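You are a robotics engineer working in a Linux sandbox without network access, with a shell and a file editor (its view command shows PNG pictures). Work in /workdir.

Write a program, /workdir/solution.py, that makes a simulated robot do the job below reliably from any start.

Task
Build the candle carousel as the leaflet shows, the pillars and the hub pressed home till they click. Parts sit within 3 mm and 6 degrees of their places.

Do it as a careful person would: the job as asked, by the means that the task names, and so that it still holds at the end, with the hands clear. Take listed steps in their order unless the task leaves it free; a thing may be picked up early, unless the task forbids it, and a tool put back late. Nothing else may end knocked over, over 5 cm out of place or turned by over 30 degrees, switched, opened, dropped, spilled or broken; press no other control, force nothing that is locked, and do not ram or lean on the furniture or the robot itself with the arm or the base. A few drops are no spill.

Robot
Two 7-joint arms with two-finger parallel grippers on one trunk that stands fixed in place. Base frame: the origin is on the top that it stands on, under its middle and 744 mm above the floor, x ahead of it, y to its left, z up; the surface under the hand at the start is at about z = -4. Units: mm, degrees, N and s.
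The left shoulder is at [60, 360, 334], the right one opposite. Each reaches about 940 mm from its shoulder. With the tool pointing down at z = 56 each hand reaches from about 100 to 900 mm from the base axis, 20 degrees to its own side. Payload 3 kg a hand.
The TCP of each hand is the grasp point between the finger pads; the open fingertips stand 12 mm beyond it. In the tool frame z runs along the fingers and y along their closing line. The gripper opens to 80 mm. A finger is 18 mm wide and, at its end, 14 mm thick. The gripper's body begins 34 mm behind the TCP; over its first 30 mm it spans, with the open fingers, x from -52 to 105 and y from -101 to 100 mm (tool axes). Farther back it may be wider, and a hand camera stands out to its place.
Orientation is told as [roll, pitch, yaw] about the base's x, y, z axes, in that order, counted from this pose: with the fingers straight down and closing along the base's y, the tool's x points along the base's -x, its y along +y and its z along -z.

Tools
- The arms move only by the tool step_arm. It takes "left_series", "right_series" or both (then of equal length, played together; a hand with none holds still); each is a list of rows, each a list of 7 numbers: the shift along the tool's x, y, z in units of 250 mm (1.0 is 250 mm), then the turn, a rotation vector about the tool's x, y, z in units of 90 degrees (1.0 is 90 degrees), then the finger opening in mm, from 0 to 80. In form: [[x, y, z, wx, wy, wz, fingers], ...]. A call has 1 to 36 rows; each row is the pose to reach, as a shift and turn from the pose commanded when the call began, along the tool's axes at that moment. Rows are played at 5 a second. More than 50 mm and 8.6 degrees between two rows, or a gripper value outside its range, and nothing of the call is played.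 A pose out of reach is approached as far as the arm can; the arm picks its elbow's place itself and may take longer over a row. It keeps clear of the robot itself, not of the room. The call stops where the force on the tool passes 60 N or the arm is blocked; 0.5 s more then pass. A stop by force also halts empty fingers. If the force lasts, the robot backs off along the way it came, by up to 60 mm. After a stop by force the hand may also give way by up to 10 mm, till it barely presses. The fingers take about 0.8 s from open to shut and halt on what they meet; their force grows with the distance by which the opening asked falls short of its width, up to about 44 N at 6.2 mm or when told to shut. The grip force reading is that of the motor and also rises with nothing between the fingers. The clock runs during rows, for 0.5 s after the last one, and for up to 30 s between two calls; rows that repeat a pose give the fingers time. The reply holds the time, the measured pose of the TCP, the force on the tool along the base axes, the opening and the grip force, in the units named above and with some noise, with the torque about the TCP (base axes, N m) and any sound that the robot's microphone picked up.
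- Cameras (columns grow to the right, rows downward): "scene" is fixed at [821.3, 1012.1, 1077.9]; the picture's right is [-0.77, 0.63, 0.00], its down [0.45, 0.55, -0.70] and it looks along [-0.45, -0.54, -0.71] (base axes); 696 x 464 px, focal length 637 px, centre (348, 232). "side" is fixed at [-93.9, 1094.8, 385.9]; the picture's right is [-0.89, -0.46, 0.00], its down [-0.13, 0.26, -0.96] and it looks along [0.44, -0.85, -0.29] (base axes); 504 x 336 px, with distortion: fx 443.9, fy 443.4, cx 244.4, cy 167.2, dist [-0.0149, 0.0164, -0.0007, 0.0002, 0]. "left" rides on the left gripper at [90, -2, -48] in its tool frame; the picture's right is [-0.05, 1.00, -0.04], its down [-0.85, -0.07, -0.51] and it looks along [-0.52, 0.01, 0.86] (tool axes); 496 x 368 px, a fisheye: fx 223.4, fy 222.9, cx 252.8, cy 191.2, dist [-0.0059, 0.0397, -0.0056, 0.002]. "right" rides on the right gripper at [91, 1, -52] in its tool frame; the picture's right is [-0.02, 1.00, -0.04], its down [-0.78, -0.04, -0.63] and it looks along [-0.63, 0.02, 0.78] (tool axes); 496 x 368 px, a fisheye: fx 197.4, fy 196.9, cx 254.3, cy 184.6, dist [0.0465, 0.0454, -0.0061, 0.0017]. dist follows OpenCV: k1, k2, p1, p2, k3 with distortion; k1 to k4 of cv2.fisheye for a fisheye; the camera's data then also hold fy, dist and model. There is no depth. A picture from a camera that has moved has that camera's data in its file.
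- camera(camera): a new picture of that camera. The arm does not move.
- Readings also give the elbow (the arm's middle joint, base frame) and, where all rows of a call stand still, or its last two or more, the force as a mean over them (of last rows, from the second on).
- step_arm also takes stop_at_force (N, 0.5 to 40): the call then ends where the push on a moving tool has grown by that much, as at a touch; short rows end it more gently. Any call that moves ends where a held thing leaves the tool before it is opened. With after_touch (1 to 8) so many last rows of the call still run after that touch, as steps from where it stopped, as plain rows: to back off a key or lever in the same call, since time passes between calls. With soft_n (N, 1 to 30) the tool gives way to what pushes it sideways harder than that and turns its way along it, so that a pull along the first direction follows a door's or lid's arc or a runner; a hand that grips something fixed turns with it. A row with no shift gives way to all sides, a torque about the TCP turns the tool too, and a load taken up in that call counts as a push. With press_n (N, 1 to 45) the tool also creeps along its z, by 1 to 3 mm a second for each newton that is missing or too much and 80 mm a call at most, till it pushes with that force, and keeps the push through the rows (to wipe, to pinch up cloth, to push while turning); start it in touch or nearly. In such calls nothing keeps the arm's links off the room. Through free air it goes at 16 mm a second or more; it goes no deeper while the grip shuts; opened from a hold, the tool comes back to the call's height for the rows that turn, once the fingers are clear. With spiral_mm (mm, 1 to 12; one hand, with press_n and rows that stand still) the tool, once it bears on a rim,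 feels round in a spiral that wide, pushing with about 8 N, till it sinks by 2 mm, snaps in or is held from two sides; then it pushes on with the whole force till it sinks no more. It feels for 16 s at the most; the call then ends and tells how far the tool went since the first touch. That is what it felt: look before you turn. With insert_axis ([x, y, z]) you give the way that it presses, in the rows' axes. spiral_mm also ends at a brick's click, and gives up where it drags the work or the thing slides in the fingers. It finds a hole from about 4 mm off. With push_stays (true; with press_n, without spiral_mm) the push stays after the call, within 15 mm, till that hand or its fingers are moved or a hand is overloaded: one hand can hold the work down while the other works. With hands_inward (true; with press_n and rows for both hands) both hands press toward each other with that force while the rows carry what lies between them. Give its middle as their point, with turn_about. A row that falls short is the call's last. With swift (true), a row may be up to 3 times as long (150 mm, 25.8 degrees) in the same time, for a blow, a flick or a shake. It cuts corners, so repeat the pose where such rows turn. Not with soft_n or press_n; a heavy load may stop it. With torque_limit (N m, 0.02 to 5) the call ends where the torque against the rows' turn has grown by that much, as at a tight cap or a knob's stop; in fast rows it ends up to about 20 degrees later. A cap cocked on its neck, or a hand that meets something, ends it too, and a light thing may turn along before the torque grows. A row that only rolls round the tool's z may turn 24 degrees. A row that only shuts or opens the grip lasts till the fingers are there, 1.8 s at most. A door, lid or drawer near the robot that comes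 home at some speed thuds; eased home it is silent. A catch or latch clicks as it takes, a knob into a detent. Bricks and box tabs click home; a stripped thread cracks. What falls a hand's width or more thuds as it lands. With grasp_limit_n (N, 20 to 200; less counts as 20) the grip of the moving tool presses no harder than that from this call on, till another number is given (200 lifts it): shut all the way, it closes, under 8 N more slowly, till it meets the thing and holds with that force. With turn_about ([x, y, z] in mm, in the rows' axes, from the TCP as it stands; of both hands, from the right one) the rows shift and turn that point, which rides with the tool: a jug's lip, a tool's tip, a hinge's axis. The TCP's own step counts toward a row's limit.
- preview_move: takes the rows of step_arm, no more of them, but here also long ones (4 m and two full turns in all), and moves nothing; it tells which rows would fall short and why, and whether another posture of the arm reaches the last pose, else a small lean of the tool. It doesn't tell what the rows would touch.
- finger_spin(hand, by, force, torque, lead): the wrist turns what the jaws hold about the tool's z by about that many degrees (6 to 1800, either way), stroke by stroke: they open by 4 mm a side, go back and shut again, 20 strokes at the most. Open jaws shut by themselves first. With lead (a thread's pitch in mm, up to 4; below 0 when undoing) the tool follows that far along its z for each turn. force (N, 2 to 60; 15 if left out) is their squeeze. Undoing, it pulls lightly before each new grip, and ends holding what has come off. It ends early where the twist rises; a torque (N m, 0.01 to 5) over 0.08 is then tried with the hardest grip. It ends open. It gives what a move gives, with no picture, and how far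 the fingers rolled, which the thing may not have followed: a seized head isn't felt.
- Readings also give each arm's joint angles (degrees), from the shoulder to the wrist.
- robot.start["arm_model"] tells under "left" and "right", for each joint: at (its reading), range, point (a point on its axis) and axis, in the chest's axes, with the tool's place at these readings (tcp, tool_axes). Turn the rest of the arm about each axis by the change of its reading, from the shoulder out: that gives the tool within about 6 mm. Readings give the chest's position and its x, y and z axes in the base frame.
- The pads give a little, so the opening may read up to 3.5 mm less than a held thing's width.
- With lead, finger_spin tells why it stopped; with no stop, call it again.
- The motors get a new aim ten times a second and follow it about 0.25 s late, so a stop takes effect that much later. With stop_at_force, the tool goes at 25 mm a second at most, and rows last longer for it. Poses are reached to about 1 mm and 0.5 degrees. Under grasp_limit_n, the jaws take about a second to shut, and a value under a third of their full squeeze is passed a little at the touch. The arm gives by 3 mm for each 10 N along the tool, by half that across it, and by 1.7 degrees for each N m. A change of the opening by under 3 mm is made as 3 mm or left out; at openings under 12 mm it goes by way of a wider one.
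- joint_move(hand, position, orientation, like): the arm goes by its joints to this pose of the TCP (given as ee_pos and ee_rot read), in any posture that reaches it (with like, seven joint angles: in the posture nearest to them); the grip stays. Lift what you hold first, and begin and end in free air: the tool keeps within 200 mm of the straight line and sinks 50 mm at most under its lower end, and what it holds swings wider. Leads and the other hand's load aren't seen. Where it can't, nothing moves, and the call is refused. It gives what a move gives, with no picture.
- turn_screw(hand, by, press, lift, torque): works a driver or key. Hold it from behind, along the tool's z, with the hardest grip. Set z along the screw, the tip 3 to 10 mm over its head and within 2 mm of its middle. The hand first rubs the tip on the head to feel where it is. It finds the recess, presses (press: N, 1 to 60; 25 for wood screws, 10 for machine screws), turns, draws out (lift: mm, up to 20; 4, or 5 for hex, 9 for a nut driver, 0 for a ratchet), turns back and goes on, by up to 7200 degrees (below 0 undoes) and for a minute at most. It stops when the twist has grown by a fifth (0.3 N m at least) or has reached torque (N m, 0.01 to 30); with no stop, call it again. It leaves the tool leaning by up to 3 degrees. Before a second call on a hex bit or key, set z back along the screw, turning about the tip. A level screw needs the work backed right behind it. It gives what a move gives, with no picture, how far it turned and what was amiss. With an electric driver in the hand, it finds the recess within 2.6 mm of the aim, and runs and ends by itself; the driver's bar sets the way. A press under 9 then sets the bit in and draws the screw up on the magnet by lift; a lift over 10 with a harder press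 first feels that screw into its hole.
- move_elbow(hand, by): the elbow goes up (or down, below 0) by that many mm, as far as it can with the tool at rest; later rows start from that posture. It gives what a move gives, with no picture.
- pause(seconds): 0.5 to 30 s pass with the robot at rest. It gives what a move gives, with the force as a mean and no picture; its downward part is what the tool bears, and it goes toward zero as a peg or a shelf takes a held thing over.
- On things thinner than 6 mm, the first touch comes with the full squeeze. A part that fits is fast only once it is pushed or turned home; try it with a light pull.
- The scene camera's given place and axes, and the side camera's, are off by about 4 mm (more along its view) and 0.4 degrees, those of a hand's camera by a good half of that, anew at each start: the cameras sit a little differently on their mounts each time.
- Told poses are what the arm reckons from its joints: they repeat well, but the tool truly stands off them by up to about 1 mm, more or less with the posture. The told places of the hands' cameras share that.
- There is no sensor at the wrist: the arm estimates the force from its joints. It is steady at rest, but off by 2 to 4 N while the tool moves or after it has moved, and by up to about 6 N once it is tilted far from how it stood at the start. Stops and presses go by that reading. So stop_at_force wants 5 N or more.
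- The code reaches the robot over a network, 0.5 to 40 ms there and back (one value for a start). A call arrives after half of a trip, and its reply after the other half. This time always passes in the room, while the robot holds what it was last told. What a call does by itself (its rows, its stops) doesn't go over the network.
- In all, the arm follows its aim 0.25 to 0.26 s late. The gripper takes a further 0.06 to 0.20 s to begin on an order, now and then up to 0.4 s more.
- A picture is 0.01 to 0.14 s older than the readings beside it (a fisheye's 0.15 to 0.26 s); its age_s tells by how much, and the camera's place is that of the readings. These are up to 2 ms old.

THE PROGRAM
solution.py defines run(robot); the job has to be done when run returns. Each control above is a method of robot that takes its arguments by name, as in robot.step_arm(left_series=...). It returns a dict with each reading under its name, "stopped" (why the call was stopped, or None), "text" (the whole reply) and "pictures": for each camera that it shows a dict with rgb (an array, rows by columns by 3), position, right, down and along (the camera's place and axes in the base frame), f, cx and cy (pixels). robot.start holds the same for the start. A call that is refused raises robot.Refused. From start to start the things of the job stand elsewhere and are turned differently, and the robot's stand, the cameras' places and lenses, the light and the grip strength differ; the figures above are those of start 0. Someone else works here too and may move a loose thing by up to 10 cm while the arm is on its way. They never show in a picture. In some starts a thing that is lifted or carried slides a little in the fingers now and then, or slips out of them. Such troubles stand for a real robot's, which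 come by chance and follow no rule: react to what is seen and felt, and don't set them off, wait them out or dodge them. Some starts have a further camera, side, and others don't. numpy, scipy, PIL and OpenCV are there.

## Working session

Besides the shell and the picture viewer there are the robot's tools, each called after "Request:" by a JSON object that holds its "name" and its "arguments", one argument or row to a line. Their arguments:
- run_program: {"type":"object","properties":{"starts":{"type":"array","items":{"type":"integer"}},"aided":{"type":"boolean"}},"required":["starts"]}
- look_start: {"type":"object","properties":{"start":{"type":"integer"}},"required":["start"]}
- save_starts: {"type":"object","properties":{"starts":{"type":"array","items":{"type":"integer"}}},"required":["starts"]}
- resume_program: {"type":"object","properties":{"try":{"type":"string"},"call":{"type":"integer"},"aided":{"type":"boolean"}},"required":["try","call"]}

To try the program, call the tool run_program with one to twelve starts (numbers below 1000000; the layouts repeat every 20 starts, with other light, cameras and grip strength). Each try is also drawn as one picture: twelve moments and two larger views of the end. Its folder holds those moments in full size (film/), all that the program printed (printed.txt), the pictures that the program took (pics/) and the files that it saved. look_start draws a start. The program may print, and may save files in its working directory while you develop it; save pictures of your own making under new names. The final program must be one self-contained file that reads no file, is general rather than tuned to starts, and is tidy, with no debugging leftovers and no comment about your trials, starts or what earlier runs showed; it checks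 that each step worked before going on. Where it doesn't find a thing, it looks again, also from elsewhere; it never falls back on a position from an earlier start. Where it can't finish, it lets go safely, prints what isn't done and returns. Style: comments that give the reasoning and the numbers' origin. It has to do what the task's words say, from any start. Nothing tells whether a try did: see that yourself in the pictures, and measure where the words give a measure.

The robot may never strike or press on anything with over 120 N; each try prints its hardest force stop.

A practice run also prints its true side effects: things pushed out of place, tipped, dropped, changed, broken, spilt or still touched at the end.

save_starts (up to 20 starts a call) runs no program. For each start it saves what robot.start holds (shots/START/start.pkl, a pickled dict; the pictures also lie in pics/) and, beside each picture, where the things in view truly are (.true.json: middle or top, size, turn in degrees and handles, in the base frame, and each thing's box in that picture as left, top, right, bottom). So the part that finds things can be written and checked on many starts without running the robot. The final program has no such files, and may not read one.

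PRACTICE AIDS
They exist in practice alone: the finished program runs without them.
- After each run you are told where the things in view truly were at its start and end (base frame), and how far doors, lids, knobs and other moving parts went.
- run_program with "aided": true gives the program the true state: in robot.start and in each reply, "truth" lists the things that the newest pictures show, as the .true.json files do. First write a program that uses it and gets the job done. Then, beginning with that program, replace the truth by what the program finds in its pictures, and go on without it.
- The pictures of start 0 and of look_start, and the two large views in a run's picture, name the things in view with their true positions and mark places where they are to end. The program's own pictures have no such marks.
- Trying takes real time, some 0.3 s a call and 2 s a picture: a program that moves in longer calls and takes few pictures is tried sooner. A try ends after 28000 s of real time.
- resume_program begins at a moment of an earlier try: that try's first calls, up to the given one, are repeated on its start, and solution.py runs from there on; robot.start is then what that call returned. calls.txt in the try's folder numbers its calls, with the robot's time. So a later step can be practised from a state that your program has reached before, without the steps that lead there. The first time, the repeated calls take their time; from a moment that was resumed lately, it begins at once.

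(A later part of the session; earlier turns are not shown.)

```bash
cd /workdir && cmp solution.py solution_final_078.py && echo same; wc -l solution.py; awk 'length>120' solution.py | wc -l; python3 -m py_compile solution.py && echo ok; python3 -m pyflakes solution.py 2>&1 | head; grep -n -i -E "open\(|pickle|np\.load|imread|imwrite|\.save\(|truth|debug|trial|start [0-9]|earlier run" solution.py | head -20; ls runs | tail -14
```

```text
same
2536 solution.py
0
ok
python3.13: No module named pyflakes
077_start543278
078_start432257
079_start187552
079_start198363
079_start209384
079_start298573
079_start309598
079_start310405
079_start421426
079_start532447
079_start643468
079_start754489
079_start865510
079_start976531
```

```bash
cd /workdir && sed -n 1,260p solution.py
```

```text
"""Builds the candle carousel of the leaflet with two arms and their hand cameras."""
import re
from collections import namedtuple
from copy import copy
from functools import cached_property
from itertools import product

import cv2
import numpy as np
from scipy import ndimage
from scipy.spatial import ConvexHull
from scipy.spatial.distance import cdist
from scipy.spatial.transform import Rotation


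# ---------------------------------------------------------------------------
# Poses: 4 x 4 matrices, lengths in mm, angles in degrees
# ---------------------------------------------------------------------------
UP = np.array([0.0, 0.0, 1.0])
FINGERS_DOWN = np.diag([-1.0, 1.0, -1.0])  # the tool's axes at roll = pitch = yaw = 0


class Failed(Exception):
    """A step did not work; the text says what was seen or felt."""


class Missing(Failed):
    """A thing was sought all over the table in vain."""


class Refused(Failed):
    """The robot did not take a call."""


class Changed(Failed):
    """Things are no longer as they were planned with."""


class Slipped(Failed):
    """The part has left the fingers."""


def vec(*values):
    return np.array(values, float)


def norm(v):
    return np.linalg.norm(v, axis=-1)


def unit(v):
    return v / np.maximum(norm(v), 1e-9)[..., None]


def wrap(angle, period=360.0):
    return (angle + period / 2) % period - period / 2


def polar(radius, angle, z=0.0):
    return vec(radius * np.cos(np.radians(angle)), radius * np.sin(np.radians(angle)), z)


def bearing(v):
    return np.degrees(np.arctan2(v[1], v[0]))


def angle_between(a, b):
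    return np.degrees(np.arccos(np.clip(unit(a) @ unit(b), -1, 1)))


def turn(rotvec):
    return cv2.Rodrigues(np.radians(np.asarray(rotvec, float)))[0]


def turn_of(matrix):
    return Rotation.from_matrix(matrix).as_rotvec(degrees=True)


def turn_onto(a, b):
    """The smallest rotation that takes direction a to direction b."""
    return turn(unit(np.cross(a, b)) * angle_between(a, b))


def pose(position=(0, 0, 0), axes=None):
    T = np.eye(4)
    T[:3, 3] = position
    if axes is not None:
        T[:3, :3] = axes
    return T


def upright(position, yaw=0.0):
    return pose(position, turn(UP * yaw))


def inverse(T):
    return pose(-T[:3, :3].T @ T[:3, 3], T[:3, :3].T)


def apply(T, points):
    return np.asarray(points, float) @ T[:3, :3].T + T[:3, 3]


def shifted(T, by):
    return pose(T[:3, 3] + by, T[:3, :3])


def between(A, B, share):
    """The pose that share of the straight way from A to B."""
    rotvec = turn_of(A[:3, :3].T @ B[:3, :3])
    return pose(A[:3, 3] + share * (B[:3, 3] - A[:3, 3]), A[:3, :3] @ turn(share * rotvec))


def lean_of(T):
    return angle_between(T[:3, 2], UP)


def tool_axes(yaw, tilt=0.0):
    """Fingers down, tilted about their closing line (above 0 the camera rises), then yawed.

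    At yaw 0 the camera is on the robot's side of the fingers.
    """
    return turn(UP * yaw) @ turn((0, tilt, 0)) @ FINGERS_DOWN


class Chain:
    """An arm's kinematics, from robot.start["arm_model"]; it serves to choose postures."""

    def __init__(self, model, chest):
        self.zero = np.array(model["at"], float)
        self.low, self.high = np.array(model["range"], float).T
        self.points = apply(chest, model["point"])
        self.axes = unit(np.array(model["axis"], float) @ chest[:3, :3].T)
        tool = Rotation.from_matrix(np.array(model["tool_axes"], float).T).as_matrix()
        self.tool = chest @ pose(model["tcp"], tool)
        self.shoulder = self.points[0]

    def forward(self, joints):
        """The tool's pose, and a point on each joint's axis with that axis."""
        R, t = np.eye(3), np.zeros(3)
        points, axes = np.empty((7, 3)), np.empty((7, 3))
        for i, change in enumerate(joints - self.zero):
            points[i], axes[i] = R @ self.points[i] + t, R @ self.axes[i]
            R = R @ turn(self.axes[i] * change)
            t = points[i] - R @ self.points[i]
        return pose(t, R) @ self.tool, points, axes

    def is_easy(self, joints):
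        """Whether every joint has some degrees left; nearer to a limit the robot swings its elbow out."""
        return joints is not None and np.minimum(joints - self.low, self.high - joints).min() > 2.5

    def solve(self, goal, seed, tidying=0):
        """Joints near seed that reach goal, or None.

        For the first tidying steps the spare freedom raises the elbow (third joint to 0) and avoids limits.
        """
        joints = np.array(seed, float)
        for step in range(tidying + 30):
            T, points, axes = self.forward(joints)
            # 300 mm of shift count like one radian of turn.
            miss = np.r_[(goal[:3, 3] - T[:3, 3]) / 300, cv2.Rodrigues(goal[:3, :3] @ T[:3, :3].T)[0].ravel()]
            if step > tidying and norm(miss) < 0.002:
                return joints
            J = np.vstack([np.cross(axes, T[:3, 3] - points).T / 300, axes.T])
            back = J.T @ np.linalg.inv(J @ J.T + 0.002 * np.eye(6))
            change = np.degrees(back @ miss)
            if step < tidying:
                wish = np.clip(joints, self.low + 20, self.high - 20) - joints
                wish[2] = -0.4 * joints[2]
                change += wish - back @ (J @ wish)
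            change *= min(1.0, 25 / max(np.abs(change).max(), 1e-9))
            joints = np.clip(joints + change, self.low + 1, self.high - 1)
        return None

    def postures(self, goal):
        """The distinct elbow-up postures that reach goal, the least twisted forearm first."""
        found = []
        heading = bearing(goal[:3, 3] - 200 * goal[:3, 2] - self.shoulder) * self.axes[0, 2]
        for twist in (0, 100, -100):
            seed = vec(heading, 0, 0, 130, twist, 60, -45)
            # The last joint only rolls the tool, so its seed follows from the roll that is missing.
            T, _, axes = self.forward(seed)
            x_axis = turn_onto(goal[:3, 2], T[:3, 2]) @ goal[:3, 0]
            seed[6] += np.degrees(np.arctan2(np.cross(T[:3, 0], x_axis) @ axes[6], T[:3, 0] @ x_axis))
            joints = self.solve(goal, seed, tidying=14)
            # With a straight wrist and a twisted forearm the arm can hardly lift the tool.
            if not self.is_easy(joints) or abs(joints[2]) > 20 or (joints[5] < 8 and abs(joints[4]) > 30):
                continue
            if all(norm(joints - other) > 40 for other in found):
                found.append(joints)
        return sorted(found, key=lambda joints: abs(joints[4]))


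# ---------------------------------------------------------------------------
# Shapes: the same solids give outlines to the cameras and clearances to the planner
# ---------------------------------------------------------------------------
# A colour is the point (ln(red / green), ln(blue / green)) of a balanced picture; it hardly moves with
# shading or exposure. A paint is a sector of that plane, which holds some 90% of its pixels:
# (direction, half angle, least and greatest distance from grey).
PAINTS = {
    "red": (-5, 28, 0.4, 3),
    "wood": (-59, 18, 0.2, 0.6),
    "brass": (-68, 16, 0.4, 3),
    "yellow": (-76, 13, 0.5, 3),
    "orange": (-46, 25, 0.35, 1.2),
    "green": (-138, 14, 0.35, 3),
    "tray": (-170, 18, 0.15, 0.6),
    "brown": (-34, 23, 0.15, 0.55),
    "print": (-40, 35, 0.15, 3),
    "steel": (0, 180, 1e-3, 0.35),
    "white": (0, 180, 1e-3, 0.13),
    "dark": (0, 180, 1e-3, 3),
}
PAINT = {name: index for index, name in enumerate(PAINTS)}
PAINT_TABLE = np.array(list(PAINTS.values()))


def turned(paint, profile, at=(0, 0)):
    """Cone frustums about an upright axis, from (radius, height) pairs that rise."""
    return [("cone", (at[0], at[1], r0, z0, r1, z1, PAINT[paint]))
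            for (r0, z0), (r1, z1) in zip(profile, profile[1:]) if z1 > z0]


def rod(paint, radius, z0, z1, at=(0, 0)):
    return turned(paint, [(radius, z0), (radius, z1)], at)


def hull(paint, corners):
    return [("hull", (np.array(corners, float), PAINT[paint]))]


def box(paint, xs, ys, zs, frame=np.eye(4)):
    return hull(paint, apply(frame, [(x, y, z) for x in xs for y in ys for z in zs]))


def spread(a, b, spacing):
    """Points between a and b, the ends left out, and the line's direction at each."""
    count = max(1, int(round(norm(b - a) / spacing)))
    return a + np.outer((np.arange(count) + 0.5) / count, b - a), np.tile(unit(b - a), (count, 1))


class Shape:
    """A union of painted frustums and convex hulls."""

    def __init__(self, solids, scale=1.0):
        self.scale = scale
        self.cones = np.array([data for kind, data in solids if kind == "cone"], float).reshape(-1, 7)
        self.cones[:, :6] *= scale
        self.hulls, self.edges = [], []
        self.core = [spot for cone in self.cones for spot in self._core(*cone)]  # (point, paint) well inside
        for corners, paint in (data for kind, data in solids if kind == "hull"):
            mesh = ConvexHull(corners * scale)
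            self.core += [(0.4 * mesh.points.mean(0) + 0.6 * corner, paint) for corner in mesh.points[::3]]
            self.hulls.append((np.unique(mesh.equations.round(5), axis=0), paint))
            for face, others in enumerate(mesh.neighbors):
                for k, other in enumerate(others):
                    if face < other and mesh.equations[face, :3] @ mesh.equations[other, :3] < 0.999:
                        self.edges.append(mesh.points[np.delete(mesh.simplices[face], k)])
        self.rims = np.unique(np.vstack([self.cones[:, :4], self.cones[:, [0, 1, 4, 5]]]), axis=0)
        self.skin = self._skin()
```

```bash
cd /workdir && ls runs/079_start754489 && bash dev/sum.sh 079 2>&1 | head -80
```

```text
calls.txt
film
film.png
pics
printed.txt
solution.py
== 079_start187552
== 079_start198363
== 079_start209384
== 079_start298573
== 079_start309598
== 079_start310405
== 079_start421426
== 079_start532447
== 079_start643468
== 079_start754489
== 079_start865510
== 079_start976531
```

View /workdir/runs/079_start754489/film.png

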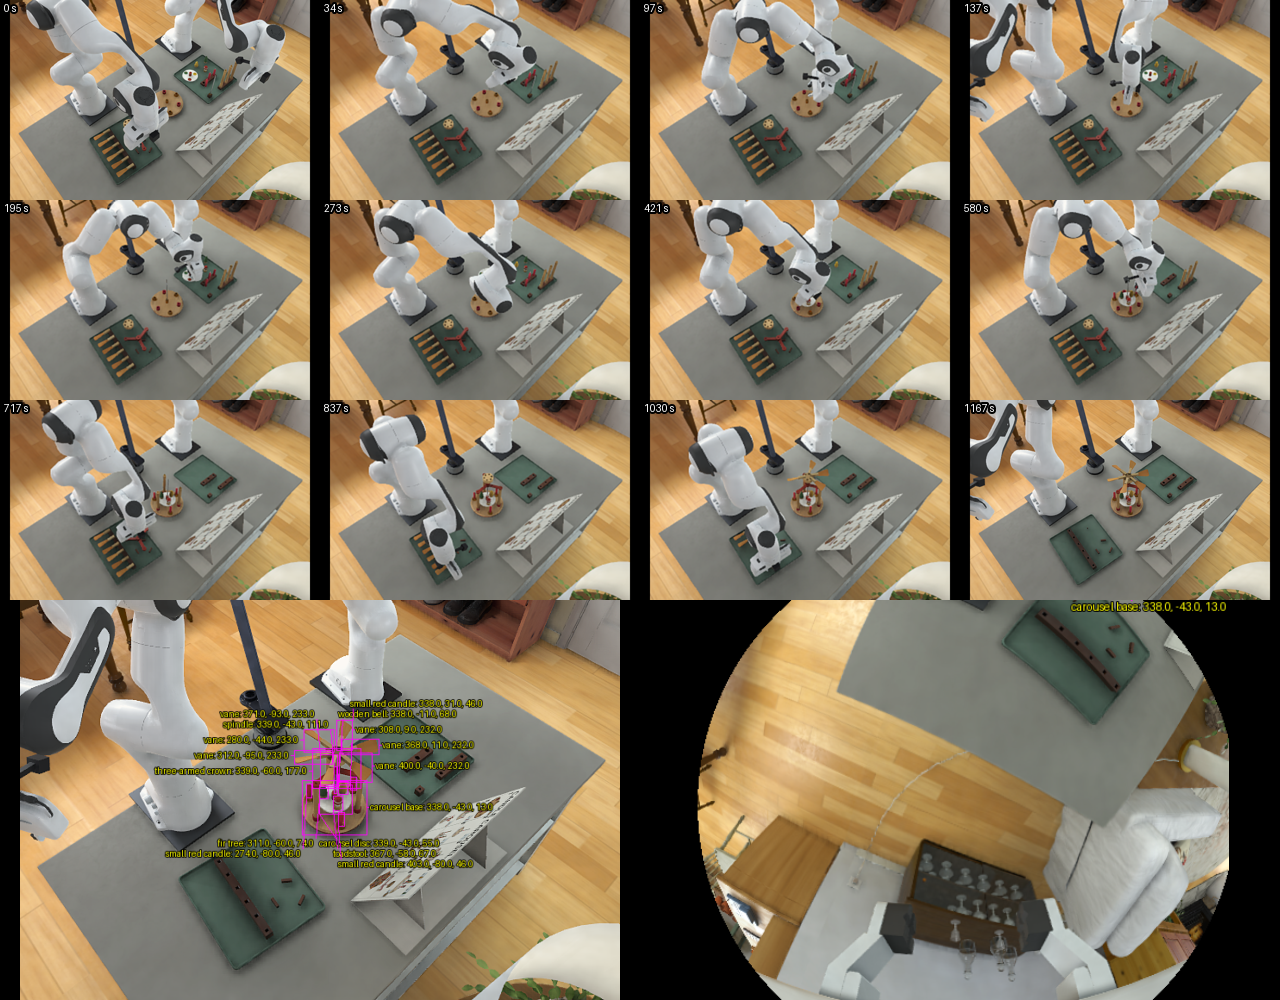

